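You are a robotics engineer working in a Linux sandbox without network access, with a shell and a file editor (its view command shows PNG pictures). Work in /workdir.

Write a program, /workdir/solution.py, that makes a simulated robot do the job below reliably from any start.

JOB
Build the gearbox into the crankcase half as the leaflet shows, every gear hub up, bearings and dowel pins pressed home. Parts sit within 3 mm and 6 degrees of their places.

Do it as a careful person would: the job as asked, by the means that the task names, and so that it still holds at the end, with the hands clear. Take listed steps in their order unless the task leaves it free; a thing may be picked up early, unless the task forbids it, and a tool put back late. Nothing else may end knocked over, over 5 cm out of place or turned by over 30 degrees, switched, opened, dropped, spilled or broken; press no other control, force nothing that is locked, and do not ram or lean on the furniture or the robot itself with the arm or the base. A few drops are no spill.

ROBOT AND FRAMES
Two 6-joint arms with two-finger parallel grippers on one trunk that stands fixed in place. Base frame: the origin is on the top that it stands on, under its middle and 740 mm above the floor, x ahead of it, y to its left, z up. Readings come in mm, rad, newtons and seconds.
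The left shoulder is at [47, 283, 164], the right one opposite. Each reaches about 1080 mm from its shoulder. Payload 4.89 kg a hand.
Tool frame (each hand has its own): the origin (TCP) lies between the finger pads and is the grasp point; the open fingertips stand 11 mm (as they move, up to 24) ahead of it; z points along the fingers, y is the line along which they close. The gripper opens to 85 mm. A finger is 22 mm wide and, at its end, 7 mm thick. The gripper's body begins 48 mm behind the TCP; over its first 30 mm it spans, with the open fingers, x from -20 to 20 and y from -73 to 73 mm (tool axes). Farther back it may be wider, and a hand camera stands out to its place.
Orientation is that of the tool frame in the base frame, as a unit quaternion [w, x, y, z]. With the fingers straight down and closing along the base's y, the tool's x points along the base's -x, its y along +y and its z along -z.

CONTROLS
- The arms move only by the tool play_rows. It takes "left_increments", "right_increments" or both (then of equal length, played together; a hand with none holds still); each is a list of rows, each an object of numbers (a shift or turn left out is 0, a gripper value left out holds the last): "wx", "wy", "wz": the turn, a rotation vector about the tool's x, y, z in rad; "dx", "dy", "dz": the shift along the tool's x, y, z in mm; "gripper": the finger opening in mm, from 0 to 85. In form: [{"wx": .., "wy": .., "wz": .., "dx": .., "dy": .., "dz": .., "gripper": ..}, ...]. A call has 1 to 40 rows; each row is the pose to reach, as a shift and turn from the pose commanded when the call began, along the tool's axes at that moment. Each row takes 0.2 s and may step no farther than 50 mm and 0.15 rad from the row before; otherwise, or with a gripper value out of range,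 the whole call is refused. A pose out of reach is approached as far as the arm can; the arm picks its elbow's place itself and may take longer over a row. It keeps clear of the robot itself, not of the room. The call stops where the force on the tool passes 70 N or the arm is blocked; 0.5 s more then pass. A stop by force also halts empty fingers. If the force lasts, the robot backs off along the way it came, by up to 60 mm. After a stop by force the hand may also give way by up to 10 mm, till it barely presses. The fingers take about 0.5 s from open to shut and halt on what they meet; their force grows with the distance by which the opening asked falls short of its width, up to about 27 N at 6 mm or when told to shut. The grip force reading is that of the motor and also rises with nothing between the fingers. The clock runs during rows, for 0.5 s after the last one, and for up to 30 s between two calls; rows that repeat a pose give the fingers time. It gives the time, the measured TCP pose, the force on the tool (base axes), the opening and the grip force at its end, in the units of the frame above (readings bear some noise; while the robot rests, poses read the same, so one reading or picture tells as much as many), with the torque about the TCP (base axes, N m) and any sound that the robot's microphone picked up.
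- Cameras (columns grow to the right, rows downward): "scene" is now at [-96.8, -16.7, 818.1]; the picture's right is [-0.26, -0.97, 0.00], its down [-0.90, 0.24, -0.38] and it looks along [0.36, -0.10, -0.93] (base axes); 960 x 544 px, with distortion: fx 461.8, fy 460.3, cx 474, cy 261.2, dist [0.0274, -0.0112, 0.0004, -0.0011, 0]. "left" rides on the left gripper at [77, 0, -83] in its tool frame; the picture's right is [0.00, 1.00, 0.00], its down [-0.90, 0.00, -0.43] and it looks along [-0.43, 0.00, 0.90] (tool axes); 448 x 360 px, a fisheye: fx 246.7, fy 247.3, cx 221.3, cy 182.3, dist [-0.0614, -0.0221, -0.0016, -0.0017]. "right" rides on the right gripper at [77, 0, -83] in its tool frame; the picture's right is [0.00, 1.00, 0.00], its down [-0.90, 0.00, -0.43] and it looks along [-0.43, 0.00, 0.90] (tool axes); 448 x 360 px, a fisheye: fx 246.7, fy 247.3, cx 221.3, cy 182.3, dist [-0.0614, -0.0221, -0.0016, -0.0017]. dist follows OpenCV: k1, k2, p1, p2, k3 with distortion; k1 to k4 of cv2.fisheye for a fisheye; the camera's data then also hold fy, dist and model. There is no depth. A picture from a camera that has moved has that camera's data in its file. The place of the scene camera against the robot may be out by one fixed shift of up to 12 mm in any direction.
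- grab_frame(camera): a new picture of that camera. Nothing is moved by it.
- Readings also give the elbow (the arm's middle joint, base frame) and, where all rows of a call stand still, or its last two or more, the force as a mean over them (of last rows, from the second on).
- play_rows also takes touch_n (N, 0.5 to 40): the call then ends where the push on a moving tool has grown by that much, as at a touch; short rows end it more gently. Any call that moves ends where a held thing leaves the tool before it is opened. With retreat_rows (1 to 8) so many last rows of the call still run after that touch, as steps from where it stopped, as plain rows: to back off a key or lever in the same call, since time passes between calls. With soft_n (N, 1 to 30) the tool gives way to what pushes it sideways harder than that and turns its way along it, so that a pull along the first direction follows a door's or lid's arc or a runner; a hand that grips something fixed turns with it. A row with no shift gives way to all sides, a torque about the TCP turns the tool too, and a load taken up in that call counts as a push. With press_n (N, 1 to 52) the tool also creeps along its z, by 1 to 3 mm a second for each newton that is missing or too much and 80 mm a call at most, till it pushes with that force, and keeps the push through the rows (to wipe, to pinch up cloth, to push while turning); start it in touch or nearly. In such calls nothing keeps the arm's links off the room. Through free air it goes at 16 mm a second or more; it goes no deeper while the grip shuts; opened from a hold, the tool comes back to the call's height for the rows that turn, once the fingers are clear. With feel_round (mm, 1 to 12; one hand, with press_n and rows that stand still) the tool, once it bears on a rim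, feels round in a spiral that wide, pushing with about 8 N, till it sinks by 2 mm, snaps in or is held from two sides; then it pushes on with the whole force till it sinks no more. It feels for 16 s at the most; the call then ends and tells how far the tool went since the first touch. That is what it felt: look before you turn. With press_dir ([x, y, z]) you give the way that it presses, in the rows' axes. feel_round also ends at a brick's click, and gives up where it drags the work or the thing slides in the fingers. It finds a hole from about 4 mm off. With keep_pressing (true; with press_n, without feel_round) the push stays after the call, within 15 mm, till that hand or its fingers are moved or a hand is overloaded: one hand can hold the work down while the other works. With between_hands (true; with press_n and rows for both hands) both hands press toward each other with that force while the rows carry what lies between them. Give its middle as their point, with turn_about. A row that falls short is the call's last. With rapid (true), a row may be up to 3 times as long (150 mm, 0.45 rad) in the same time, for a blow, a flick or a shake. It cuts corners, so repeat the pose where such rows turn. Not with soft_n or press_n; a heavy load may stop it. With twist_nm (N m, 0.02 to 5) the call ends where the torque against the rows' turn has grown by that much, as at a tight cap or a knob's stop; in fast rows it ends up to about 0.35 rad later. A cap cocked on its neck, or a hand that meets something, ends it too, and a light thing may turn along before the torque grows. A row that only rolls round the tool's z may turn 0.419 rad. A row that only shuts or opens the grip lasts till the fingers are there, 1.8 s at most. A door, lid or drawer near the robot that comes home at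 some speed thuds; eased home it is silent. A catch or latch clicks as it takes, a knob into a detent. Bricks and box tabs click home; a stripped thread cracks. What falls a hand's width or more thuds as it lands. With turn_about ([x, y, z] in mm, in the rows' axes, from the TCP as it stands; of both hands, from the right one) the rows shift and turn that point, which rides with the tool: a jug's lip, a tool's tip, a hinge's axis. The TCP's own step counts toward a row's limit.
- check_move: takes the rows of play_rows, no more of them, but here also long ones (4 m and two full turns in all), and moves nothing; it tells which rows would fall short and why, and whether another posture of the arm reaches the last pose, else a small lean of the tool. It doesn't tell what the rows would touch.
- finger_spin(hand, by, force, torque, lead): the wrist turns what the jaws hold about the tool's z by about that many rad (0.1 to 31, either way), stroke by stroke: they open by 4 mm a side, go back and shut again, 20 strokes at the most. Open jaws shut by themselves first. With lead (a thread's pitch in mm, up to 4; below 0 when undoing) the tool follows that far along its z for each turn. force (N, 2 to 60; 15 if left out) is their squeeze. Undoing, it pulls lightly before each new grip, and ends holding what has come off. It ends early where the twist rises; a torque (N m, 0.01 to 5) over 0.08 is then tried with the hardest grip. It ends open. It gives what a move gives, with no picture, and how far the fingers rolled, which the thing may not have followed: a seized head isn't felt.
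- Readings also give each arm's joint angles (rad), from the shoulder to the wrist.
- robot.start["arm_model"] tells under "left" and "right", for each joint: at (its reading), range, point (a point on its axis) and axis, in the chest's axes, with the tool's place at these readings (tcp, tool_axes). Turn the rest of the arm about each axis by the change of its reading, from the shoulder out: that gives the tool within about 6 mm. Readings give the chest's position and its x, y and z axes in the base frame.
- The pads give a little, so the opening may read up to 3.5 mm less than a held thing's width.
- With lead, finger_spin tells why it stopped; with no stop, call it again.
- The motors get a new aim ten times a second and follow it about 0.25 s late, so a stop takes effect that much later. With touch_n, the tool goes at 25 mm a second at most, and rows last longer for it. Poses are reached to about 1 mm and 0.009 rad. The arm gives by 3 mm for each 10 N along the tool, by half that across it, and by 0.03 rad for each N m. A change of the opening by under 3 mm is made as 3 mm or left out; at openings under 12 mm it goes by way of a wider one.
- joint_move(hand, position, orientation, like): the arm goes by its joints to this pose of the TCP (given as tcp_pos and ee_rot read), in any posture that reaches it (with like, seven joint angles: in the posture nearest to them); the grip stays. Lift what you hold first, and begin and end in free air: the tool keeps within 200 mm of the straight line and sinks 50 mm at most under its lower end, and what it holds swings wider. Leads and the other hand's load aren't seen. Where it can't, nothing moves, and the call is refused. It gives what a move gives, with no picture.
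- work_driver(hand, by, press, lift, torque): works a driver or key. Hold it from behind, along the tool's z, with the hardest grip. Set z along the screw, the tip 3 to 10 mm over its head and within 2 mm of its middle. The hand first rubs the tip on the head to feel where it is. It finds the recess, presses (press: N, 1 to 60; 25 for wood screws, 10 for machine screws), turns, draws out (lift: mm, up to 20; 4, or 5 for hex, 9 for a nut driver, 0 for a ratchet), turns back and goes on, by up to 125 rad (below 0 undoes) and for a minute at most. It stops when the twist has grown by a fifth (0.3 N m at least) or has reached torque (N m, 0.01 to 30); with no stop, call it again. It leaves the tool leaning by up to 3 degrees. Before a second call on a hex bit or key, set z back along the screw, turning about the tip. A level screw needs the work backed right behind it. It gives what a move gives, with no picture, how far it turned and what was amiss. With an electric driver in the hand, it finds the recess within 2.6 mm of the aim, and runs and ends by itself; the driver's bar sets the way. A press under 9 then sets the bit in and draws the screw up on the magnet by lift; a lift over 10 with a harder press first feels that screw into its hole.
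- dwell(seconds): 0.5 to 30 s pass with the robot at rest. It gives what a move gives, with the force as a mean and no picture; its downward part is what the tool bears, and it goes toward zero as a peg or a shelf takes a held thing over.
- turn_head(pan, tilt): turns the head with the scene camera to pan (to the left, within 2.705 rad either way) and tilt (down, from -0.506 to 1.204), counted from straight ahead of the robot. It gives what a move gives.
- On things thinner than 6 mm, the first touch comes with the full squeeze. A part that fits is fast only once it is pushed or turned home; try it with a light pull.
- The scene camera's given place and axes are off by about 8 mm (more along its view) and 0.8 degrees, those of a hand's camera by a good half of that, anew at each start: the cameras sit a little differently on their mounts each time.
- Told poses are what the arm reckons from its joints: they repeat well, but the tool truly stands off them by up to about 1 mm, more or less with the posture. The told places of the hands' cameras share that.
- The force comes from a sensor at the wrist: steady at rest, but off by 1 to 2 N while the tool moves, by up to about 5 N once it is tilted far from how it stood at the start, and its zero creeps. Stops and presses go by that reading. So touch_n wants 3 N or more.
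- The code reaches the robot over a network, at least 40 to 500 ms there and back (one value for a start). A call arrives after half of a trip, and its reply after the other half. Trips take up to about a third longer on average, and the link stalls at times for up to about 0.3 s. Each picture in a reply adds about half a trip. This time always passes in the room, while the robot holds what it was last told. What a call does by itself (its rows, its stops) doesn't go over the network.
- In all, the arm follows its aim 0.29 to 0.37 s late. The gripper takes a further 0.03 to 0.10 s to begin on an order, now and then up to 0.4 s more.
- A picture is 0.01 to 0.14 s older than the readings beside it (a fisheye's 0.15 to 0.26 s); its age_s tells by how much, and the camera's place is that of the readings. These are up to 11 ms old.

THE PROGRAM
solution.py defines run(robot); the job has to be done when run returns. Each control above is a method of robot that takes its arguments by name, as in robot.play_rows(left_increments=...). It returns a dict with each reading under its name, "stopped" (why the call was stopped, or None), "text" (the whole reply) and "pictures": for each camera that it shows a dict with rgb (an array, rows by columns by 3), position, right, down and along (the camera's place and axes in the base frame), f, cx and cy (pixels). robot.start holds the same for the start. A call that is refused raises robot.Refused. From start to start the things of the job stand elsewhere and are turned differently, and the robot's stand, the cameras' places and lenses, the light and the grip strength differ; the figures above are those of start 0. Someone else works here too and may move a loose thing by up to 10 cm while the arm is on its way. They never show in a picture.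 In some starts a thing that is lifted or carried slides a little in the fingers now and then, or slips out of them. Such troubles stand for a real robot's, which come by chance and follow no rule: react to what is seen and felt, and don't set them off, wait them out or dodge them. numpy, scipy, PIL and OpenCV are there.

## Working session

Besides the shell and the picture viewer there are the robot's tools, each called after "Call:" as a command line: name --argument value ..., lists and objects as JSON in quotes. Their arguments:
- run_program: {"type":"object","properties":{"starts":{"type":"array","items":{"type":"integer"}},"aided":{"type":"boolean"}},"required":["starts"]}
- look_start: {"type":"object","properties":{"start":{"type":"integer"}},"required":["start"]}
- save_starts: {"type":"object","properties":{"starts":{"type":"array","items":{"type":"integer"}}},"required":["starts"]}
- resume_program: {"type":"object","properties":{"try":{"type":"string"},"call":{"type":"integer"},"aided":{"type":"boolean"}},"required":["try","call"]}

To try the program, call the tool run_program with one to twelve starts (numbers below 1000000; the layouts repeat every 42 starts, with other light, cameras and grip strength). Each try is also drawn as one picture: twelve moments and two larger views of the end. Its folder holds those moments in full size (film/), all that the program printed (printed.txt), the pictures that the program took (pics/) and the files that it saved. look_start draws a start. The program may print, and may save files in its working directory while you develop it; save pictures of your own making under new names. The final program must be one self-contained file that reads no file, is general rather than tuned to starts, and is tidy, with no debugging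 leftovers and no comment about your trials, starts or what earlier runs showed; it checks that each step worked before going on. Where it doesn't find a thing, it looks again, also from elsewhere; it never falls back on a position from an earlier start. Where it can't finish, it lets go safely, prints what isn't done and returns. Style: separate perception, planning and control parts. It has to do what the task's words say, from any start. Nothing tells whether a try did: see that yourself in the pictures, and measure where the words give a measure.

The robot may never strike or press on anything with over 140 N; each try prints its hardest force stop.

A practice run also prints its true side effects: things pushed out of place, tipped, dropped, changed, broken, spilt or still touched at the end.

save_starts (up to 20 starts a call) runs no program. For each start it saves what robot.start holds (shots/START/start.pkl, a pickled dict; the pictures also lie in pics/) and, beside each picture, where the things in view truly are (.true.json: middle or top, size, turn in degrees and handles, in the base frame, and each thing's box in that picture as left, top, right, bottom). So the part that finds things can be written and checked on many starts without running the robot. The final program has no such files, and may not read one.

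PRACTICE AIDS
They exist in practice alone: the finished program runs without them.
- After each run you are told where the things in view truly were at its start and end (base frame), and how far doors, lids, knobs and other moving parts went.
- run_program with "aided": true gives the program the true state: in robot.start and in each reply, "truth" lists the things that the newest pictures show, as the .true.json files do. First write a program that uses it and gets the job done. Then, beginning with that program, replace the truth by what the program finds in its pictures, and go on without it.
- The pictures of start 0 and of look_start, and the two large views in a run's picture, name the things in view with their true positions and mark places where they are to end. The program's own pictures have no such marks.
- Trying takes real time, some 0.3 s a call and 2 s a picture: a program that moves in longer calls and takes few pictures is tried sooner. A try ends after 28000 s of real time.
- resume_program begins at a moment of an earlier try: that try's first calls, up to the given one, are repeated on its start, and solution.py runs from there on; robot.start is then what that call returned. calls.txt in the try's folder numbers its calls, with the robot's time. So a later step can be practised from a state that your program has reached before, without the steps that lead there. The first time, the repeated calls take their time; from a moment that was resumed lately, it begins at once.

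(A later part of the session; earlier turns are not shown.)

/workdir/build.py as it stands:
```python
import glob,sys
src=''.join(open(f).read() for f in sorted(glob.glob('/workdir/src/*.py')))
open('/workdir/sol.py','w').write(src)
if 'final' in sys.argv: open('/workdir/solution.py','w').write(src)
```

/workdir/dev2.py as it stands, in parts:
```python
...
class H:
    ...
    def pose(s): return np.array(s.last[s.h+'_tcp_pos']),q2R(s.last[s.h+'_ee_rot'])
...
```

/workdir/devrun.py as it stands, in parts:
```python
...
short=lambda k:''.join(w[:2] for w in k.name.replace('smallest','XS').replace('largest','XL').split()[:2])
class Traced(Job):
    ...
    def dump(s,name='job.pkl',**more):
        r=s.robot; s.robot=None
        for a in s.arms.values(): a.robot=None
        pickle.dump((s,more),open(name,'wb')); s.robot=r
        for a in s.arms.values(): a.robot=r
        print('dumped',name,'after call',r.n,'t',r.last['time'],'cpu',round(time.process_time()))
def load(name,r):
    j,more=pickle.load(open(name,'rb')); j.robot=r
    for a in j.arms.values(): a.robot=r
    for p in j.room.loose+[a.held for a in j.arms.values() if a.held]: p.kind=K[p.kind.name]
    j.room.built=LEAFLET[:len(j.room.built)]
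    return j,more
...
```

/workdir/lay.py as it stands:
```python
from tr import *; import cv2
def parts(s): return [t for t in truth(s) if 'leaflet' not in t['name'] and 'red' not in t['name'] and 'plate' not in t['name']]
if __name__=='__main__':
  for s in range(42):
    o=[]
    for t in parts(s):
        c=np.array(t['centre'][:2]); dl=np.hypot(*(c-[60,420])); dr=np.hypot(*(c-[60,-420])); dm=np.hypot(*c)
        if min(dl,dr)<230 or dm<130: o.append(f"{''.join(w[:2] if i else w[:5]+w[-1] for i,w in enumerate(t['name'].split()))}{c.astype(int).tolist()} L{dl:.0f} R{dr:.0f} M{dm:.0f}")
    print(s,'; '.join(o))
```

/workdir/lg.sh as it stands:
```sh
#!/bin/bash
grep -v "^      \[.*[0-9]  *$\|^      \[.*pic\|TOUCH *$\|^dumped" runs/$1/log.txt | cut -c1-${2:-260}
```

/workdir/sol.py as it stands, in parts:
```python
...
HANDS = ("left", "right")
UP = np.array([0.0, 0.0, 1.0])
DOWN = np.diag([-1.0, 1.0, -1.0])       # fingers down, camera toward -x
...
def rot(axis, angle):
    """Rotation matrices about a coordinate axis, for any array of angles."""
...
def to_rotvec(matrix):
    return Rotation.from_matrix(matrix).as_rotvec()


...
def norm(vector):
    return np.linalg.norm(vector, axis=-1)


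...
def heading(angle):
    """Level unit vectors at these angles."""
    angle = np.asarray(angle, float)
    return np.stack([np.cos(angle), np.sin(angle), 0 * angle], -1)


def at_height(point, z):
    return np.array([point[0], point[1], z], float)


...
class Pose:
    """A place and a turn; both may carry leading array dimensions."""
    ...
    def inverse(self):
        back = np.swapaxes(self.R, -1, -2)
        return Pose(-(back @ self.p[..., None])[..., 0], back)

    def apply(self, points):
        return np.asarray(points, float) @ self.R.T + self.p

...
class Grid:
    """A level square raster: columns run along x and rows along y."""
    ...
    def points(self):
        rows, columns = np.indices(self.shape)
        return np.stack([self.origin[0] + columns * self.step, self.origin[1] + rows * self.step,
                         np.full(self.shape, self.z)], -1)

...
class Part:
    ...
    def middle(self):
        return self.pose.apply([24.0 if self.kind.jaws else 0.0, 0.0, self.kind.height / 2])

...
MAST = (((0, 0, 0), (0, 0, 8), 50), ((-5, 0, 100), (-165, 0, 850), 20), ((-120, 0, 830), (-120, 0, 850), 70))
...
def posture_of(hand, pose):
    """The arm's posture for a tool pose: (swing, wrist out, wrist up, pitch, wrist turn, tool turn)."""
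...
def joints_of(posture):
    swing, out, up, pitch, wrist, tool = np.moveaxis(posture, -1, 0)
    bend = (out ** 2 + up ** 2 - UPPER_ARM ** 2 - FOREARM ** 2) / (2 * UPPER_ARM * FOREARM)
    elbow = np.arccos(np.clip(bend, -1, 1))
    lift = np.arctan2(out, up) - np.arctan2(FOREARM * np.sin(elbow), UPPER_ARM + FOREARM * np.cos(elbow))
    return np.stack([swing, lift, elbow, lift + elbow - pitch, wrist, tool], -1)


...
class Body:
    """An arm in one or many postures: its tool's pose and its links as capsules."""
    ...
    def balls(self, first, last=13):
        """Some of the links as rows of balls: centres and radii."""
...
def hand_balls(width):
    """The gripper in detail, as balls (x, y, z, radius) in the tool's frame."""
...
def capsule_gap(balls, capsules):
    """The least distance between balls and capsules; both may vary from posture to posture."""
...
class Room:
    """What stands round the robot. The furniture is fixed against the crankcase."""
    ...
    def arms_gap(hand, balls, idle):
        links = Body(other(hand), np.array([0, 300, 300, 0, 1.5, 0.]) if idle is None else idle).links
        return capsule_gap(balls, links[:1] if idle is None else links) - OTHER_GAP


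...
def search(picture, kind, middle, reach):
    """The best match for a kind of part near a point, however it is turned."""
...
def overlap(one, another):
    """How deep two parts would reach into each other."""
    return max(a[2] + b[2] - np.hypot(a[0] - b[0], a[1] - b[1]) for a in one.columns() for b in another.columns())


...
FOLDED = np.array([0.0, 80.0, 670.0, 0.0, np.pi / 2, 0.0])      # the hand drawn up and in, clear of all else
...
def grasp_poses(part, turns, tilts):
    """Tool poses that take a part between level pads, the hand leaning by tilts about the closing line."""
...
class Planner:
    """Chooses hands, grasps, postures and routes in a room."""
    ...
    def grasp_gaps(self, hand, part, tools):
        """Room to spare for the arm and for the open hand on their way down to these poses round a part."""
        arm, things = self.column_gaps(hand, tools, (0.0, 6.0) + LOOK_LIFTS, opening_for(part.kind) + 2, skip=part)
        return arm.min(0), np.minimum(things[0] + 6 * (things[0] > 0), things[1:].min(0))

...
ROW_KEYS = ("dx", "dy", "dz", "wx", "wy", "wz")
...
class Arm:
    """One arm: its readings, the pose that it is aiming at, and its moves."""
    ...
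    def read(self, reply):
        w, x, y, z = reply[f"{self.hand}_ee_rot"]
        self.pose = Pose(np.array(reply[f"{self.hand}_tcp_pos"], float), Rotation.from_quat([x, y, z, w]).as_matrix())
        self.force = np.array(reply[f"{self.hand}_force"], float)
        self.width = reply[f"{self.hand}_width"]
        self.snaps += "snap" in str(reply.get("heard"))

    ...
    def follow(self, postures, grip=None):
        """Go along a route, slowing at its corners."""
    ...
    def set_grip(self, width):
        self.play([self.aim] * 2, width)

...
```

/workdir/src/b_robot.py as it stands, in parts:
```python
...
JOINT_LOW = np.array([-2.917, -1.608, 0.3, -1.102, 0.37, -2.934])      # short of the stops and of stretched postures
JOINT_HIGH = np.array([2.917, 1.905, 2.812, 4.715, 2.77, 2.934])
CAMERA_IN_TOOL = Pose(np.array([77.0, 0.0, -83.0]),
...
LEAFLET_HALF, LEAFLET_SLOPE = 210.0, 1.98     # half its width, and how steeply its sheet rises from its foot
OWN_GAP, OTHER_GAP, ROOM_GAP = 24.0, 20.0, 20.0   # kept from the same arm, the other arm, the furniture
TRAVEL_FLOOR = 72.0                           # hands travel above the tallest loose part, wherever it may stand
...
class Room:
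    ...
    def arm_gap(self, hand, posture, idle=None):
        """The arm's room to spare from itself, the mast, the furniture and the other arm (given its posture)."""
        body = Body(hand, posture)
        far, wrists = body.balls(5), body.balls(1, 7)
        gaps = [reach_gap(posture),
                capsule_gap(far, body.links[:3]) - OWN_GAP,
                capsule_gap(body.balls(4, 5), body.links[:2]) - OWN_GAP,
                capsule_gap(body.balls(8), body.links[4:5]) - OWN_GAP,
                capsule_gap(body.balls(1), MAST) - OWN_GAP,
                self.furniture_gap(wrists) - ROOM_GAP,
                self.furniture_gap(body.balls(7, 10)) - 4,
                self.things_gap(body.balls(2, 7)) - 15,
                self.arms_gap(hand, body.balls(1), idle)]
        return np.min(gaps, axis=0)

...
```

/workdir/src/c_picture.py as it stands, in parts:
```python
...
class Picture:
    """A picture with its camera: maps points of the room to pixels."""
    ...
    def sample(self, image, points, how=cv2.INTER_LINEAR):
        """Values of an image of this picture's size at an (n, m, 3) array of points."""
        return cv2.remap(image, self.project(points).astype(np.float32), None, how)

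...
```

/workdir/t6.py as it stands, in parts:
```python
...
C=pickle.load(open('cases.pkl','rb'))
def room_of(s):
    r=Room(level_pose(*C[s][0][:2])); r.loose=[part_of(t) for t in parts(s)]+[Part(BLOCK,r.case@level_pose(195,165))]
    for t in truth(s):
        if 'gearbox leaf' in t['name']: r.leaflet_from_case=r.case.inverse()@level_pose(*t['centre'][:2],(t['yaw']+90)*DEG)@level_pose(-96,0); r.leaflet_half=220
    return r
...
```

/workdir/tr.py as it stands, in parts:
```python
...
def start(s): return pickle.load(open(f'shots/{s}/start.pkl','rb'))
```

```bash
cd /workdir && cat > solution.py <<'EOF'
import sys; sys.path.insert(0,'/workdir')
from devrun import *
def self_gap(hand,post,idle):
    body=Body(hand,post); far=body.balls(5)
    j=joints_of(post); lo=np.array([-2.967,-1.658,0.035,-1.152,0.2,-3.054]); hi=np.array([2.967,1.955,2.862,4.765,2.94,3.054])
    lim=np.minimum(j-lo,hi-j).min(-1)*200
    return np.min([lim,capsule_gap(far,body.links[:3])-24,capsule_gap(body.balls(4,5),body.links[:2])-24,capsule_gap(body.balls(8),body.links[4:5])-24,
        capsule_gap(body.balls(1),MAST)-24,Room.arms_gap(hand,body.balls(1),idle)],axis=0)
def run(robot):
    arms={h:Arm(robot,h) for h in HANDS}
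    for a in arms.values(): a.follow([a.posture,FOLDED])
    seed=int(abs(robot.start['left_tcp_pos'][0]*10)); rng=np.random.default_rng(seed); out=[]
    hand='right'; arm=arms[hand]
    for width,swing in ((40,0),(85,0),(28,-1.5),(58,-1.0)):
        o=arms['left']; o.follow([o.posture,np.r_[swing,FOLDED[1:]]]); arm.set_grip(width); idle=posture_of('left',o.pose)
        n=0
        while n<220:
            k=rng.integers(4); R=rot(2,rng.uniform(-np.pi,np.pi))@rot(1,rng.choice([0,rng.uniform(-1,1),rng.uniform(-1,1)]))@DOWN
            centre=[(60,-420),(60,-420),(60,420),(-20,0)][k]; a=rng.uniform(-np.pi,np.pi)
            p=at_height(centre,rng.choice([30,30,rng.uniform(30,220)]))+heading(a)*rng.uniform(60,330 if k<2 else 200)
            d=[UP,heading(a)][int(rng.random()<0.4)]
            s=np.arange(0,200,5.0); posts=posture_of(hand,Pose(p+s[:,None]*d,np.array([R]*len(s)))); g=self_gap(hand,posts,idle)
            if not(g[0]<0 and g.max()>22): continue
            i1=np.argmax(g>22); bad=np.flatnonzero(g[:i1]<-30); i0=bad[-1] if len(bad) else 0
            if np.abs(np.diff(joints_of(posts[i0:i1+1]),axis=0)).max()>0.15 or i1-i0>28: continue
            top=posts[i1]; via=top+[0,60,200,0,0,0]
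            way=np.vstack([np.linspace(arm.posture,via,40),np.linspace(via,top,20)])
            if self_gap(hand,way,idle).min()<20: continue
            poses=[Body(hand,w).tool for w in way[4::5]]; m=len(poses)
            poses+=[Pose(p+s[i]*d,R) for i in range(i1-1,i0-1,-1)]
            steps=[arm.aim.inverse()@q for q in poses]
            rows=[dict(zip(ROW_KEYS,map(float,np.r_[st.p,to_rotvec(st.R)]))) for st in steps]
            try: r=robot.check_move(right_increments=rows)
            except robot.Refused as e: out.append(dict(text='REFUSED '+str(e))); n+=1; continue
            out.append(dict(text=r['text'],m=m,ps=np.array([q.p for q in poses[m:]]),R=R,d=d,width=arm.width,idle=idle,iwidth=o.width)); n+=1
    pickle.dump(out,open('probe.pkl','wb'))
EOF
```

```text
(no output)
```

Call:
run_program --starts '[0,1]' --aided true

```text
start 0: the program ran to its end; ended at 443 s after 890 calls; force stops 0; side effects: none; picture: runs/019_start0/film.png
truly, at the start (base frame, mm): smallest black gear middle [245.0, -202.0, 9.0], turned 96.0 degrees; largest silver gear middle [14.0, -277.0, 9.0], turned -99.0 degrees; small black gear middle [327.0, 195.0, 9.0], turned 175.0 degrees; large silver gear middle [122.0, -187.0, 9.0], turned -46.0 degrees; large black gear middle [64.0, 73.0, 9.0], turned 165.0 degrees; small silver gear middle [221.0, -470.0, 9.0], turned 125.0 degrees; largest black gear middle [372.0, 306.0, 9.0], turned -77.0 degrees; smallest silver gear middle [271.0, -326.0, 9.0], turned 36.0 degrees; wide shift fork middle [317.0, 50.0, 8.0], turned -166.0 degrees; narrow shift fork middle [228.0, 144.0, 8.0], turned 90.0 degrees; shift drum middle [125.0, 252.0, 35.0], turned 169.0 degrees; small ball bearing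 middle [114.0, 191.0, 5.0], turned -64.0 degrees; large ball bearing middle [349.0, -59.0, 6.0], turned 113.0 degrees; dowel pin middle [304.0, 279.0, 5.0], turned 36.0 degrees; dowel pin middle [278.0, 108.0, 5.0], turned 79.0 degrees; gearbox leaflet middle [502.0, -7.0, 133.0], turned -90.0 degrees
truly, at the end (base frame, mm): smallest black gear middle [245.0, -202.0, 9.0], turned 96.0 degrees; largest silver gear middle [14.0, -277.0, 9.0], turned -99.0 degrees; small black gear middle [327.0, 195.0, 9.0], turned 175.0 degrees; large silver gear middle [122.0, -187.0, 9.0], turned -46.0 degrees; large black gear middle [64.0, 73.0, 9.0], turned 165.0 degrees; small silver gear middle [221.0, -470.0, 9.0], turned 125.0 degrees; largest black gear middle [372.0, 306.0, 9.0], turned -77.0 degrees; smallest silver gear middle [271.0, -326.0, 9.0], turned 36.0 degrees; wide shift fork middle [317.0, 50.0, 8.0], turned -166.0 degrees; narrow shift fork middle [228.0, 144.0, 8.0], turned 90.0 degrees; shift drum middle [125.0, 252.0, 35.0], turned 169.0 degrees; small ball bearing middle [114.0, 191.0, 5.0], turned -64.0 degrees; large ball bearing middle [349.0, -59.0, 6.0], turned 113.0 degrees; dowel pin middle [304.0, 279.0, 5.0], turned 36.0 degrees; dowel pin middle [278.0, 108.0, 5.0], turned 79.0 degrees

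start 1: the program ran to its end; ended at 181 s after 890 calls; force stops 0; side effects: none; picture: runs/019_start1/film.png
truly, at the start (base frame, mm): smallest black gear middle [246.0, 688.0, 9.0], turned -75.0 degrees; largest silver gear middle [437.0, 104.0, 9.0], turned -97.0 degrees; small black gear middle [186.0, 351.0, 9.0], turned -5.0 degrees; large silver gear middle [359.0, 223.0, 9.0], turned 66.0 degrees; large black gear middle [293.0, 606.0, 9.0], turned -82.0 degrees; small silver gear middle [159.0, 123.0, 9.0], turned 34.0 degrees; largest black gear middle [498.0, 679.0, 9.0], turned 34.0 degrees; smallest silver gear middle [482.0, 199.0, 9.0], turned 52.0 degrees; wide shift fork middle [490.0, 324.0, 8.0], turned -67.0 degrees; narrow shift fork middle [469.0, 420.0, 8.0], turned -78.0 degrees; shift drum middle [184.0, 600.0, 35.0], turned -82.0 degrees; small ball bearing middle [453.0, 604.0, 5.0], turned 167.0 degrees; large ball bearing middle [419.0, 330.0, 6.0], turned 178.0 degrees; dowel pin middle [449.0, 773.0, 5.0], turned -116.0 degrees; dowel pin middle [168.0, 408.0, 5.0], turned -133.0 degrees; red spring middle [438.0, -95.0, 14.0], turned 90.0 degrees
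truly, at the end (base frame, mm): smallest black gear middle [246.0, 688.0, 9.0], turned -75.0 degrees; largest silver gear middle [437.0, 104.0, 9.0], turned -97.0 degrees; small black gear middle [186.0, 351.0, 9.0], turned -5.0 degrees; large silver gear middle [359.0, 223.0, 9.0], turned 66.0 degrees; large black gear middle [293.0, 606.0, 9.0], turned -82.0 degrees; small silver gear middle [159.0, 123.0, 9.0], turned 34.0 degrees; largest black gear middle [498.0, 679.0, 9.0], turned 34.0 degrees; smallest silver gear middle [482.0, 199.0, 9.0], turned 52.0 degrees; wide shift fork middle [490.0, 324.0, 8.0], turned -67.0 degrees; narrow shift fork middle [469.0, 420.0, 8.0], turned -78.0 degrees; shift drum middle [184.0, 600.0, 35.0], turned -82.0 degrees; small ball bearing middle [453.0, 604.0, 5.0], turned 167.0 degrees; large ball bearing middle [419.0, 330.0, 6.0], turned 178.0 degrees; dowel pin middle [449.0, 773.0, 5.0], turned -116.0 degrees; dowel pin middle [168.0, 408.0, 5.0], turned -133.0 degrees
```

```bash
cd /workdir && cat > a3.py <<'EOF'
from devrun import *
import re,collections
O=pickle.load(open('runs/019_start0/probe.pkl','rb'))+pickle.load(open('runs/019_start1/probe.pkl','rb'))
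S=[];c=collections.Counter()
for o in O:
    m=re.search(r'\(row (\d+): (.*?); short by ([\d.]+) mm and ([\d.]+) rad',o['text'])
    if not m: c[o['text'][:60]]+=1; continue
    k=int(m[1])-1-o['m']
    if k<0: c['early '+m[2]]+=1; continue
    c[m[2]]+=1
    p=o['ps'][k]+o['d']*min(float(m[3]),5.0)
    S.append(dict(o,p=p,why=m[2],short=float(m[3]),ang=float(m[4]),post=posture_of('right',Pose(p,o['R']))))
names='base sh up elb fo w1 w2 w3 cam box lk lk2 tip'.split()
def pairs(s):
    body=Body('right',s['post']);res=[];o=Body('left',s['idle'])
    for i in range(2,13):
        b=body.balls(i,i+1)
        for j in range(0,5):
            if i-j>=3: res.append((round(float(capsule_gap(b,body.links[j:j+1]))),names[i],names[j]))
        for j in range(3): res.append((round(float(capsule_gap(b,MAST[j:j+1]))),names[i],'mast%d'%j))
        for j in range(13): res.append((round(float(capsule_gap(b,o.links[j:j+1]))),names[i],'o'+names[j]))
    return sorted(res)
if __name__=='__main__':
    print(c); print(np.percentile([s['short'] for s in S],[0,10,50,90,100]))
    G=collections.defaultdict(list)
    for s in S:
        r=pairs(s); j=joints_of(s['post']); G[(s['why'][-12:],)+r[0][1:]].append((r[0][0],j[2],s['width']))
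        if 'meet' not in s['why']: G[s['why']].append(j)
    for k,v in sorted(G.items(),key=lambda kv:str(kv[0])):
        v=np.array(v)
        if isinstance(k,str): print(k,len(v)); print(np.array2string(v[:25],precision=3))
        elif len(v)>2: print(k,len(v),np.percentile(v[:,0],[0,25,50,75,100]).round(),'elbow %.3f %.3f'%(v[:,1].min(),v[:,1].max()),[round(np.median(v[abs(v[:,2]-w)<3,0])) for w in (28,40,58,85) if (abs(v[:,2]-w)<3).any()])
EOF
python a3.py
```

```text
Counter({"the arm would meet the robot's body": 1247, 'early joint 6 at its end (1 is at the shoulder)': 343, 'every row is in reach': 111, 'the arm would meet the other arm': 20, 'joint 1 at its end (1 is at the shoulder)': 19, 'joint 6 at its end (1 is at the shoulder)': 6, 'early the arm would meet the other arm': 5, "early the arm would meet the robot's body": 4, "early the arm can't take that pose from this posture": 3, 'early joint 1 at its end (1 is at the shoulder)': 2})
[3. 3. 5. 7. 8.]
("robot's body", 'box', 'mast1') 6 [-6. -4. -2. -1.  1.] elbow 2.405 2.495 [-2, -2, -4]
("robot's body", 'box', 'sh') 25 [10. 25. 28. 32. 38.] elbow 2.634 2.777 [28, 27, 25, 35]
("robot's body", 'cam', 'mast1') 19 [-5. -3. -1.  0. 36.] elbow 2.207 2.779 [-2, 2, -1, -4]
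("robot's body", 'cam', 'sh') 202 [-2. 17. 20. 21. 40.] elbow 2.536 2.779 [19, 19, 20, 19]
("robot's body", 'elb', 'mast1') 14 [ 0.  5. 12. 16. 20.] elbow 2.421 2.763 [6, 15, 9, 16]
("robot's body", 'lk', 'mast1') 4 [-3.  8. 12. 12. 14.] elbow 2.023 2.643 [13, 4]
("robot's body", 'lk', 'sh') 51 [-2. 15. 25. 30. 38.] elbow 2.599 2.787 [24, 24, 24, 26]
("robot's body", 'lk2', 'base') 4 [ 1.  9. 16. 21. 27.] elbow 2.562 2.747 [1, 16, 27]
("robot's body", 'lk2', 'mast1') 3 [ 2.  3.  4.  7. 10.] elbow 2.136 2.543 [3, 10]
("robot's body", 'lk2', 'sh') 46 [-5. 11. 20. 23. 39.] elbow 2.481 2.668 [12, 19, 22, 30]
("robot's body", 'tip', 'base') 21 [-2. 11. 23. 39. 43.] elbow 2.259 2.777 [30, 16, 34, 22]
("robot's body", 'tip', 'mast0') 30 [-4. -1.  4.  7. 29.] elbow 1.890 2.697 [0, 7, 1, 6]
("robot's body", 'tip', 'sh') 126 [-4. 16. 22. 28. 39.] elbow 2.224 2.562 [19, 21, 23, 23]
("robot's body", 'tip', 'up') 16 [-6. 23. 27. 34. 41.] elbow 2.162 2.272 [36, 29, 26, 20]
("robot's body", 'w1', 'base') 512 [35. 38. 39. 40. 42.] elbow 2.761 2.789 [39, 39, 39, 39]
("robot's body", 'w2', 'mast1') 9 [-2. -2.  0.  9. 11.] elbow 2.075 2.530 [4, 9, 0, -2]
("robot's body", 'w2', 'sh') 32 [37. 41. 41. 42. 46.] elbow 2.774 2.797 [42, 41, 41, 41]
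("robot's body", 'w2', 'up') 113 [33. 37. 38. 40. 42.] elbow 2.772 2.795 [38, 38, 38, 38]
("robot's body", 'w3', 'mast1') 3 [ 3.  6.  8.  9. 10.] elbow 2.122 2.481 [10, 3, 8]
('he other arm', 'cam', 'osh') 6 [ 1.  2.  8. 13. 26.] elbow 1.234 1.858 [12, 2, 13]
('he other arm', 'tip', 'osh') 3 [-2.  2.  5. 17. 29.] elbow 1.242 2.053 [5, 14]
('he other arm', 'w2', 'osh') 6 [ 4. 14. 14. 16. 27.] elbow 1.209 1.808 [16, 4, 14]
('he shoulder)', 'w1', 'base') 5 [38. 44. 46. 48. 60.] elbow 2.724 2.764 [47, 49, 44]
('he shoulder)', 'w2', 'up') 6 [56. 65. 69. 72. 76.] elbow 2.675 2.734 [62, 70, 73]
('he shoulder)', 'w3', 'fo') 7 [76. 82. 85. 86. 86.] elbow 2.270 2.651 [85, 82, 86]
joint 1 at its end (1 is at the shoulder) 19
[[-2.977 -0.342  2.755  2.413  1.571 -0.256]
 [-2.97  -0.519  2.771  2.009  1.721 -0.545]
 [-2.975 -0.149  2.651  2.481  1.377 -1.685]
 [-2.97  -0.363  2.764  2.401  1.553 -1.574]
 [-2.979 -0.654  2.413  1.759  1.571 -1.713]
 [-2.972 -0.331  2.335  1.063  1.182 -2.872]
 [-2.982 -1.093  2.539  1.445  1.571 -0.504]
 [-2.967 -0.067  2.7    2.319  0.931 -2.069]
 [-2.97  -0.156  2.694  2.4    1.135 -1.889]
 [-2.972 -0.198  2.675  2.478  1.571 -0.974]
 [-2.974 -0.531  2.478  1.443  1.064 -2.42 ]
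 [-2.972 -0.1    2.703  1.845  1.021 -2.638]
 [-2.971 -0.353  2.76   2.407  1.571  0.16 ]
 [-2.968 -0.48   2.27   1.594  1.454 -2.611]
 [-2.971 -0.23   2.734  2.587  1.551 -0.234]
 [-2.969  0.012  2.562  1.754  1.226 -2.836]
 [-2.974 -0.257  2.712  2.454  1.571 -1.914]
 [-2.97  -0.869  2.764  2.244  0.81  -1.084]
 [-2.963 -0.342  2.421  1.851  0.775 -1.884]]
joint 6 at its end (1 is at the shoulder) 6
[[-1.882 -0.011  2.494  1.778  1.515 -3.076]
 [ 1.233  0.288  2.093  2.17   1.584  3.081]
 [-0.127 -0.214  2.686  2.472  1.571 -3.081]
 [-0.096 -0.402  2.544  2.142  1.571 -3.08 ]
 [-2.8   -0.294  2.665  1.849  1.534 -3.077]
 [-1.402 -0.35   2.724  2.374  1.571 -3.08 ]]
```

```bash
cd /workdir && cat > a4.py <<'EOF'
from a3 import *
T=[s for s in S if 'body' in s['why'] and joints_of(s['post'])[2]<2.755]
print(len(T))
G=collections.defaultdict(list)
for s in T:
    body=Body('right',s['post']); B=hand_balls(s['width']); C=body.tool.apply(B[:,:3]); res=[]
    for nm,cap in list(zip(names[:5],body.links[:5]))+[('mast%d'%j,MAST[j]) for j in range(3)]:
        d=[float(capsule_gap((C[i:i+1],B[i:i+1,3]),[cap])) for i in range(len(B))] if nm!='fo' else [99]
        i=int(np.argmin(d)); res.append((d[i],nm,'z%d'%(round(B[i,2]/30)*30)+('x+' if B[i,0]>30 else 'x-' if B[i,0]<-30 else '')))
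    for i in range(2,8):
        for j in range(3): res.append((float(capsule_gap(body.balls(i,i+1),MAST[j:j+1])),'mast%d'%j,names[i]))
    r=min(res); s['r']=r; G[r[1:]].append((r[0],s['width'],s['p'][2]))
for k,v in sorted(G.items()):
    v=np.array(v); print(k,len(v),np.percentile(v[:,0],[0,10,25,50,75,90,100]).round(),[round(np.median(v[abs(v[:,1]-w)<3,0])) for w in (28,40,58,85) if (abs(v[:,1]-w)<3).any()])
EOF
python a4.py
```

```text
491
('base', 'z-30') 2 [ 7.  8.  9. 12. 14. 15. 16.] [16, 7]
('base', 'z-60') 3 [13. 14. 15. 16. 20. 22. 23.] [16, 18]
('base', 'z0') 5 [ 5. 10. 17. 19. 25. 35. 41.] [5, 22]
('base', 'z30') 13 [16. 18. 18. 25. 30. 31. 35.] [25, 24, 27]
('fo', 'z30') 1 [99. 99. 99. 99. 99. 99. 99.] [99]
('mast0', 'z-30') 10 [ 4.  8.  9. 11. 14. 15. 15.] [11, 9, 8]
('mast0', 'z-60') 1 [16. 16. 16. 16. 16. 16. 16.] [16]
('mast0', 'z-90x+') 1 [7. 7. 7. 7. 7. 7. 7.] [7]
('mast0', 'z0') 15 [ 3.  4.  5.  6.  7.  8. 11.] [5, 6]
('mast0', 'z30') 9 [-3. -1.  1.  4.  6. 16. 16.] [4, 8]
('mast1', 'elb') 15 [-0.  2.  9. 15. 20. 44. 66.] [6, 60, 9, 16]
('mast1', 'up') 1 [63. 63. 63. 63. 63. 63. 63.] [63]
('mast1', 'w2') 7 [-2. -2. -2. -2.  0.  4.  9.] [4, -1, -2]
('mast1', 'w3') 5 [ 3.  3.  4.  8.  9. 10. 10.] [10, 9, 3, 6]
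('mast1', 'z-120x-') 2 [-4. -4. -4. -4. -3. -3. -3.] [-3, -4]
('mast1', 'z-30') 2 [4. 4. 4. 5. 5. 5. 5.] [5, 4]
('mast1', 'z-60') 2 [ 8.  9.  9. 10. 10. 10. 11.] [11, 8]
('mast1', 'z-90x+') 18 [-8. -7. -6. -4. -2.  5. 16.] [-5, -2, -4, -6]
('mast1', 'z-90x-') 4 [-3. -3. -3. -2. -1. -0.  0.] [-1, -2, -2]
('sh', 'z-120x-') 1 [9. 9. 9. 9. 9. 9. 9.] [9]
('sh', 'z-30') 41 [ 8. 12. 18. 23. 25. 27. 31.] [25, 23, 20, 26]
('sh', 'z-60') 55 [ 3.  7. 14. 21. 24. 27. 31.] [17, 20, 23, 28]
('sh', 'z-90x+') 151 [-5. 10. 14. 16. 18. 20. 35.] [16, 16, 16, 16]
('sh', 'z-90x-') 13 [16. 19. 26. 27. 28. 29. 30.] [26, 27, 28, 30]
('sh', 'z0') 32 [ 7. 16. 20. 22. 25. 26. 28.] [22, 22]
('sh', 'z30') 70 [ 4. 17. 21. 24. 26. 27. 29.] [25, 25, 22]
('up', 'z0') 5 [-5.  4. 16. 16. 24. 26. 28.] [16, 20]
('up', 'z30') 7 [22. 23. 25. 26. 26. 27. 27.] [26, 26, 25]
```

```bash
cd /workdir && cat t6.py; cat data.py; ./lg.sh 018_start10 200 | tail -32
```

```text
from devrun import *; from tr import *; import time,sys
from lay import parts
C=pickle.load(open('cases.pkl','rb'))
def room_of(s):
    r=Room(level_pose(*C[s][0][:2])); r.loose=[part_of(t) for t in parts(s)]+[Part(BLOCK,r.case@level_pose(195,165))]
    for t in truth(s):
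        if 'gearbox leaf' in t['name']: r.leaflet_from_case=r.case.inverse()@level_pose(*t['centre'][:2],(t['yaw']+90)*DEG)@level_pose(-96,0); r.leaflet_half=220
    return r
if __name__=='__main__':
  for s in map(int,sys.argv[1:]):
    r=room_of(s); P=Planner(r); o=[]; t=time.time()
    P.hands=[h for h in HANDS if len(P.views_round(h,r.case.apply(CASE_MIDDLE),5))>=3]
    for st in LEAFLET:
        ps=[p for p in r.loose if p.kind is st.kind]
        if not ps: o.append('?'); r.built.append(st); continue
        p=ps[0]; m=next(P.moves(p,st),None)
        if m is None: o.append('[NONE '+short(st.kind)+']')
        else:
            o.append(f"{m.hand[0]}{m.cost:.0f}" if m.fits else f"[{short(st.kind)} {m.hand[0]}{m.cost:.0f}]")
            if m.fits and m.goal.p[2]>st.seat+(11 if st.seat<27 and st.kind.family=='gear' else 0): o[-1]+=f"+{m.goal.p[2]-st.seat:.0f}"
            if m.fits:
                tool=m.goal@m.held.pose.inverse(); w=2*st.kind.bore+(6 if st.pressed else 4) if st.kind.bore else 0.
                pr=P.presses(st,w,m.hand,tool)
                if not pr: o[-1]+='(NOPRESS)'
                elif st.kind is not DOWEL and (pr[0][0]!=m.hand or norm(to_rotvec(tool.R.T@pr[0][1].R))>0.05): o[-1]+='(~)'
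        r.loose.remove(p); r.built.append(st)
    print(s,C[s][0][:2].round(),''.join(h[0] for h in P.hands),' '.join(o),round(time.time()-t),flush=True)
"dev: datasets of pictures with truth"
import pickle,glob,os
from devrun import *
def hide_robot(p,st,cam):
    for h in HANDS:
        w,x,y,z=st[h+'_ee_rot']; pose=Pose(np.array(st[h+'_tcp_pos'],float),Rotation.from_quat([x,y,z,w]).as_matrix())
        c,r=Body(h,posture_of(h,pose)).balls(0,7 if h==cam else 13); p.hide(c,r+8)
        if h==cam:
            b=hand_balls(st[h+'_width']); b=b[b[:,2]>-70]; b[:,1]+=np.sign(b[:,1])*3*(b[:,2]>-40); p.hide(pose.apply(b[:,:3]),b[:,3]+3); p.tool=pose; p.width=st[h+'_width']
    c,r=mast_balls(); p.hide(c,r)
    return p
def run_data(run):
    shots,_=pickle.load(open(f'runs/{run}/shots.pkl','rb'))
    f=f'runs/{run}/mounts.pkl'
    if not os.path.exists(f):
        M={}
        p=Picture([s for s in shots if s['cam']=='scene'][-1 if run<'016' else 1]['data'])
        for h in HANDS:
            ps=[hide_robot(Picture(s['data']),s['state'],h) for s in shots if s['tag']=='cal' and s['cam']==h][:5]
            if len(ps)<3: continue
            sc,c=find_rim(ps[0],(250,50),(200,480),[0.],2.0)
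            try: M[h]=calibrate(ps,c)
            except Trouble as e: print(run,h,e)
        pickle.dump(M,open(f,'wb'))
    M=pickle.load(open(f,'rb'))
    def pic(s):
        p=Picture(s['data'])
        if s['cam'] in M: p.correct(M[s['cam']][0])
        p.tag=s['tag']; p.call=s['call']; p.truth=[part_of(t) for t in s['truth'] or [] if t['name'] in K]; p.raw=s['truth']
        return hide_robot(p,s['state'],s['cam'])
    return shots,M,pic
RUNS=sorted(os.path.basename(os.path.dirname(f)) for f in glob.glob('runs/*/shots.pkl') if f>'runs/013')
def class_image(p):
    c=p.colours; im=np.zeros(p.rgb.shape,np.float32)
    for n,col in dict(black=(160,0,160),silver=(220,220,220),orange=(0,100,255),yellow=(0,230,230),blue=(255,60,0)).items(): im+=c[n][...,None]*np.array(col,np.float32)
    im[p.usable==0]=im[p.usable==0]*0.3+[0,70,0]
    return im.clip(0,255).astype(np.uint8)
def overlay(im,p,part,z=1,col=(0,0,255),off=(0,0)):
    for paint,pts,hull in faces(part):
        u=((p.project(part.pose.apply(pts))-off+0.5)*z-0.5).astype(np.float32)
        if hull: u=cv2.convexHull(u)[:,0]
        cv2.polylines(im,[np.round(u*16).astype(np.int32)],True,col,1,cv2.LINE_AA,4)
def crop(p,parts,centre,size=64,z=3,classes=False):
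    u=np.round(p.project(centre)).astype(int)-size
    src=class_image(p) if classes else (255*(p.rgb[:,:,::-1]/255)**0.7).astype(np.uint8)
    src=cv2.copyMakeBorder(src,400,400,400,400,cv2.BORDER_CONSTANT); u=np.clip(u,-400,[src.shape[1]-400-2*size,src.shape[0]-400-2*size])
    im=cv2.resize(src[u[1]+400:u[1]+400+2*size,u[0]+400:u[0]+400+2*size],None,fx=z,fy=z,interpolation=cv2.INTER_CUBIC)
    for part,col in zip(parts,[(0,0,255),(0,255,0),(255,255,0)]): overlay(im,p,part,z,col,u)
    return im
def sheet(ims,n,name='v/a.png'):
    ims=list(ims); ims+=[np.zeros_like(ims[0])]*(-len(ims)%n)
    cv2.imwrite(name,np.vstack([np.hstack(ims[i:i+n]) for i in range(0,len(ims),n)]))
def label(im,t): cv2.putText(im,t,(3,14),cv2.FONT_HERSHEY_SIMPLEX,0.5,(255,255,255),1,cv2.LINE_AA); return im
   stock 6 dopiL:0.88/0.6/1 dopiL:0.72/1.3/2 wobl:0.71/0.8 laba:0.67/1.4/1 smba:0.59/1.2/1 shdr:0.49/0.8/2
   survey cpu 2
shift drum: right fit cost 0.0 at [264.9  14.9  35. ] drop 0.0 tilt 0 cpu 2 t 905.4
   found 0.57 [1.  0.5 0. ] -80.7 grasp z 63.6 n 6
   inhand [ 0.5 -0.1 -0.1] 0 0.0
   lowered in 4 calls
   proud -0.2 [ 0.5 -0.3  1. ]
small ball bearing: right fit cost 0.0 at [339.4 -94.3   5. ] drop 0.0 tilt 0 cpu 0 t 946.2
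   found 0.7 [0.7 0.1 0. ] False grasp z 26.1 n 5
   inhand [ 0.5 -0.   0.3] 0 0.0
   lowered in 5 calls
   proud 1.3 [0.4 0.7 1. ]
      [430] r n9 [204.3, -165.4, 129.5] F [-8.0, -3.8, 33.0] w 14.8 t 985.4  snap
      [432] r n4 [203.5, -166.6, 142.5] F [-1.4, -1.0, 0.6] w 18.4 t 988.1 !!STOP stopped in row 4 (right hand): the held thing left the tool; the commanded pose is now the measured one 
large ball bearing: right fit cost 0.0 at [ 470.  -484.5    6. ] drop 0.0 tilt 0 cpu 0 t 989.3
   found 0.79 [0.1 0.3 0. ] False grasp z 25.2 n 4
   inhand [ 0.2 -0.8 -0.1] 0 0.0
   lowered in 6 calls
   proud 1.3 [0.3 0.3 1.5]
      [457] r n9 [206.3, -217.8, 131.4] F [-6.6, -7.6, 33.9] w 20.3 t 1035.2  snap
      [460] r n4 [204.5, -218.2, 143.5] F [-1.7, -0.6, 0.7] w 22.4 t 1038.8 !!STOP stopped in row 4 (right hand): the held thing left the tool; the commanded pose is now the measured one 
dowel pin: right fit cost 7.0 at [391.4 -92.2   5. ] drop 0.0 tilt 35 cpu 0 t 1040.0
   found 0.88 [ 1.3  1.1 -0. ] 0.5 grasp z 27.6 n 3
   inhand [-0.8  1.1 -1. ] 178 0.0
   lowered in 14 calls
   proud 0.9 [-0.3 -0.2  1.1]
      [498] r n9 [204.4, -108.7, 83.6] F [-7.0, -3.7, 34.2] w 0.0 t 1103.9  snap
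   stock 2 dopiL:0.88/0.6/1 wobl:0.73/0.7
   survey cpu 0
Stopped: the dowel pin is out of reach.
Not done: dowel pin
VERDICT ['dopi:[  1.  174.5   0. ] 180 112.0']
```

```bash
cd /workdir && python - <<'EOF'
import re
f='src/b_robot.py'; s=open(f).read()
s=s.replace("JOINT_HIGH = np.array([2.917, 1.905, 2.812, 4.715, 2.77, 2.934])","JOINT_HIGH = np.array([2.917, 1.905, 2.757, 4.715, 2.77, 2.934])")
s=s.replace("OWN_GAP, OTHER_GAP, ROOM_GAP = 24.0, 20.0, 20.0   # kept from the same arm, the other arm, the furniture","ARM_GAP, MAST_GAP, ROOM_GAP = 25.0, 14.0, 20.0      # what an arm keeps from either arm, the mast and the furniture")
s=s.replace("capsule_gap(body.balls(1), MAST) - OWN_GAP","capsule_gap(body.balls(1), MAST) - MAST_GAP").replace("OWN_GAP","ARM_GAP").replace("OTHER_GAP","ARM_GAP")
open(f,'w').write(s)
EOF
python build.py; (python t6.py 4 5 10 33 > o1.txt 2>&1 &) ; python t6.py 1 2 18 25 34 > o2.txt 2>&1; sleep 20; cat o1.txt o2.txt
```

```text
4 [299. 206.] lr l7 l4 l0 l0 [NONE wish] r0 l0 l0 [XLbl l3] l0 [shdr l3] l0 l0 l3 l5 13
5 [273. 183.] lr l7 l4 r0 l0 l0 [labl l3] l0 l0 r0 l0 l0 l0 [NONE laba] [dopi r0] l4 13
10 [ 217. -190.] lr r7 [XLsi r6] r4 [lasi r9] r0 r0 [smsi r3] r0 r0 r0 r0 r0 r0 [dopi r0] [dopi r10] 7
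33 [219.  27.] lr r7 [XLsi r3] l0 [lasi r9] r0 r0 r0 l0 l0 r0 r0 r0 r0 [NONE dopi] [NONE dopi] 9
1 [310. 403.] lr l7 l4 [smbl r2] l0 l0 l0 l0 l0 l0 l0 [shdr l3] l0 l0 l3 r7 11
2 [252. 154.] lr l7 l4 [smbl l3] l0 l0 l0 l0 l0 r2 l0 [shdr l5] l0 l0 l3+1 r4 14
18 [309. 226.] lr l7 l4 l0 l0 l0 l0 l0 l0 l0 l0 l0 l0 l0 l3 [dopi r1] 9
25 [ 207. -186.] lr r7 r4 r2 [lasi r6] r0 r0 [smsi r6] r0 r0 r0 r3 r0 r0 r3 r6+3 6
34 [ 196. -199.] lr r7 r4 r0 [lasi r6] r0 r0 [smsi r3] r0 r0 [XSsi r3] r0 r0 r0 l3 [NONE dopi] 350
```

```bash
cd /workdir && cat > a5.py <<'EOF'
from t6 import *
def upto(s,n):
    r=room_of(s); P=Planner(r); P.hands=list(HANDS)
    for st in LEAFLET[:n]:
        p=[p for p in r.loose if p.kind is st.kind][0]; r.loose.remove(p); r.built.append(st)
    return r,P
if __name__=='__main__':
  for s,n in ((4,4),(5,12),(33,13),(34,13),(10,13)):
    r,P=upto(s,n); st=LEAFLET[n]
    for p in [p for p in r.loose if p.kind is st.kind]:
        print(s,'case',r.case.p,short(p.kind),p.middle,p.pose.p,round(p.yaw/DEG),'dist base',[round(norm(p.middle[:2]-[60,y])) for y in (420,-420)], 'near',[(short(q.kind),round(-overlap(p,q))) for q in r.loose if q is not p and overlap(p,q)>-60])
        for h in HANDS:
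            turns=(np.r_[-45:46:15,135:226:15]*DEG if p.lying else TURNS)
            turns,tilts=(a.ravel() for a in np.meshgrid(turns,np.arange(-70,71,10)*DEG))
            tools=grasp_poses(p,p.yaw+turns,tilts); arm,th=P.grasp_gaps(h,p,tools)
            o=np.argsort(-np.minimum(arm,th*3))[:6]
            print('    ',h,[(round(turns[i]/DEG),round(tilts[i]/DEG),round(arm[i]),round(th[i],1)) for i in o])
EOF
python a5.py | sed 's/np.float64//g'
```

```text
4 case [298.7 206.1   0. ] wish [221.5 118.    8. ] [245.5 118.4   0. ] -179 dist base [342, 562] near [('dopi', 41)]
     left [(10, 60, 1, (-0.3)), (20, 50, 7, (-0.5)), (200, -50, 6, (-0.5)), (20, 40, 48, (-1.4)), (200, -40, 30, (-1.4)), (210, -50, 6, (-1.5))]
     right [(20, 40, 2, (-1.4)), (200, -40, 2, (-1.4)), (210, -40, -1, (-2.6)), (30, 40, -1, (-2.6)), (20, 30, 38, (-2.8)), (200, -30, 38, (-2.8))]
5 case [272.5 183.5   0. ] laba [359. 258.   6.] [359. 258.   0.] 60 dist base [340, 741] near []
     left [(330, 40, 17, (-1.5)), (150, -40, 11, (-1.5)), (150, -30, 29, (-2.6)), (330, 30, 57, (-2.6)), (140, -40, 2, (-2.9)), (320, 40, 6, (-2.9))]
     right [(330, 30, 34, (-2.6)), (150, -30, 29, (-2.6)), (140, -20, 41, (-4.5)), (320, 20, 64, (-4.5)), (320, 30, 28, (-4.5)), (140, -30, 20, (-4.5))]
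33 case [219.4  26.7   0. ] dopi [313.  71.   5.] [322.4  67.6   5. ] 160 dist base [431, 552] near [('dopi', 50)]
     left [(45, -40, -2, (-5.9)), (225, 40, 2, (-5.9)), (45, -30, 15, (-6.0)), (225, 30, 44, (-6.0)), (45, -20, 35, (-6.0)), (225, 20, 73, (-6.0))]
     right [(45, -40, -2, (-5.9)), (225, 40, 4, (-5.9)), (45, -30, 15, (-6.0)), (225, 30, 43, (-6.0)), (45, -20, 35, (-6.0)), (225, 20, 73, (-6.0))]
33 case [219.4  26.7   0. ] dopi [293. 138.   5.] [302.2 134.1   5. ] 157 dist base [366, 605] near [('dopi', 50)]
     left [(225, 40, 16, (5.8)), (45, -40, 12, (5.8)), (225, 30, 58, (3.3)), (45, -30, 29, (3.3)), (45, -20, 50, (0.4)), (225, 20, 79, (0.4))]
     right [(45, -30, 29, (3.3)), (225, 30, 45, (3.3)), (225, 40, 7, (5.8)), (45, -40, 7, (5.8)), (45, -20, 50, (0.4)), (225, 20, 79, (0.4))]
34 case [ 196.  -198.6    0. ] dopi [303.  51.   5.] [293.4  48.1   5. ] 17 dist base [442, 530] near []
     left [(210, -30, 48, (8.2)), (195, -30, 48, (8.2)), (180, -30, 48, (8.2)), (225, -30, 48, (8.2)), (165, -30, 30, (8.2)), (-15, 30, 47, (8.2))]
     right [(135, -30, 30, (8.2)), (45, -30, 31, (8.2)), (30, -30, 26, (8.2)), (15, -30, 48, (8.2)), (0, -30, 48, (8.2)), (-15, -30, 48, (8.2))]
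34 case [ 196.  -198.6    0. ] dopi [130. 136.   5.] [130.3 126.    5. ] 92 dist base [292, 560] near []
     left [(225, 60, 10, (7.9)), (225, 50, 10, (8.1)), (225, 40, 9, (8.2)), (225, 30, 9, (8.2)), (225, 20, 8, (8.2)), (225, 10, 7, (8.1))]
     right [(0, -30, 47, (8.2)), (30, -30, 48, (8.2)), (45, -30, 48, (8.2)), (15, -30, 48, (8.2)), (135, -30, 48, (8.2)), (-30, 30, 36, (8.2))]
10 case [ 217.2 -189.6    0. ] dopi [392. -92.   5.] [398.3 -84.2   5. ] -129 dist base [610, 467] near [('wobl', 36)]
     left [(225, 50, 31, (8.1)), (225, 40, 22, (8.2)), (45, -40, 22, (8.2)), (45, -30, 14, (8.2)), (225, 30, 14, (8.2)), (225, 60, 12, (4.6))]
     right [(135, -30, 48, (8.2)), (45, -30, 48, (8.2)), (210, -30, 48, (8.2)), (195, -30, 48, (8.2)), (15, 30, 69, (8.2)), (30, 30, 55, (8.2))]
10 case [ 217.2 -189.6    0. ] dopi [  41. -208.    5.] [  31.  -208.9    5. ] 5 dist base [628, 213] near []
     left [(-45, -70, -85, (-99.0)), (-30, -70, -64, (-99.0)), (-15, -70, -65, (-99.0)), (0, -70, -52, (-99.0)), (15, -70, -53, (-99.0)), (30, -70, -54, (-99.0))]
     right [(-45, -30, 39, (8.2)), (-30, -30, 48, (8.2)), (-15, -30, 32, (8.2)), (30, 30, 26, (8.2)), (165, 30, 32, (8.2)), (45, 30, 44, (8.2))]
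```

```bash
cd /workdir && cat lay.py tr.py | head -60; ls shots/33 shots/33/pics; python - <<'EOF'
import sys; sys.path.insert(0,'/workdir')
from t6 import *
ims=[]
for s in (4,5,33):
    st=pickle.load(open(f'shots/{s}/start.pkl','rb')); p=Picture(st['pictures']['scene'])
    c=C[s][0]; g=Grid(c[:2],170,0.8,10.); im=p.sample(p.rgb,g.points())
    im=(255*(im/255)**0.7).astype(np.uint8)[:,:,::-1]; ims.append(np.ascontiguousarray(im.transpose(1,0,2)[::-1,::-1]))
cv2.imwrite('v/a.png',np.hstack(ims))
EOF
```

```text
from tr import *; import cv2
def parts(s): return [t for t in truth(s) if 'leaflet' not in t['name'] and 'red' not in t['name'] and 'plate' not in t['name']]
if __name__=='__main__':
  for s in range(42):
    o=[]
    for t in parts(s):
        c=np.array(t['centre'][:2]); dl=np.hypot(*(c-[60,420])); dr=np.hypot(*(c-[60,-420])); dm=np.hypot(*c)
        if min(dl,dr)<230 or dm<130: o.append(f"{''.join(w[:2] if i else w[:5]+w[-1] for i,w in enumerate(t['name'].split()))}{c.astype(int).tolist()} L{dl:.0f} R{dr:.0f} M{dm:.0f}")
    print(s,'; '.join(o))
import json,pickle,numpy as np
def truth(s):
    out={}
    for c in ['scene','left','right']:
        for t in json.load(open(f'shots/{s}/pics/000_{c}.true.json'))['things']:
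            out[(t['name'],tuple(t['centre']))]=t
    return list(out.values())
def start(s): return pickle.load(open(f'shots/{s}/start.pkl','rb'))
shots/33:
pics
start.pkl

shots/33/pics:
000_left.json
000_left.png
000_left.true.json
000_right.json
000_right.png
000_right.true.json
000_scene.json
000_scene.png
000_scene.true.json
```

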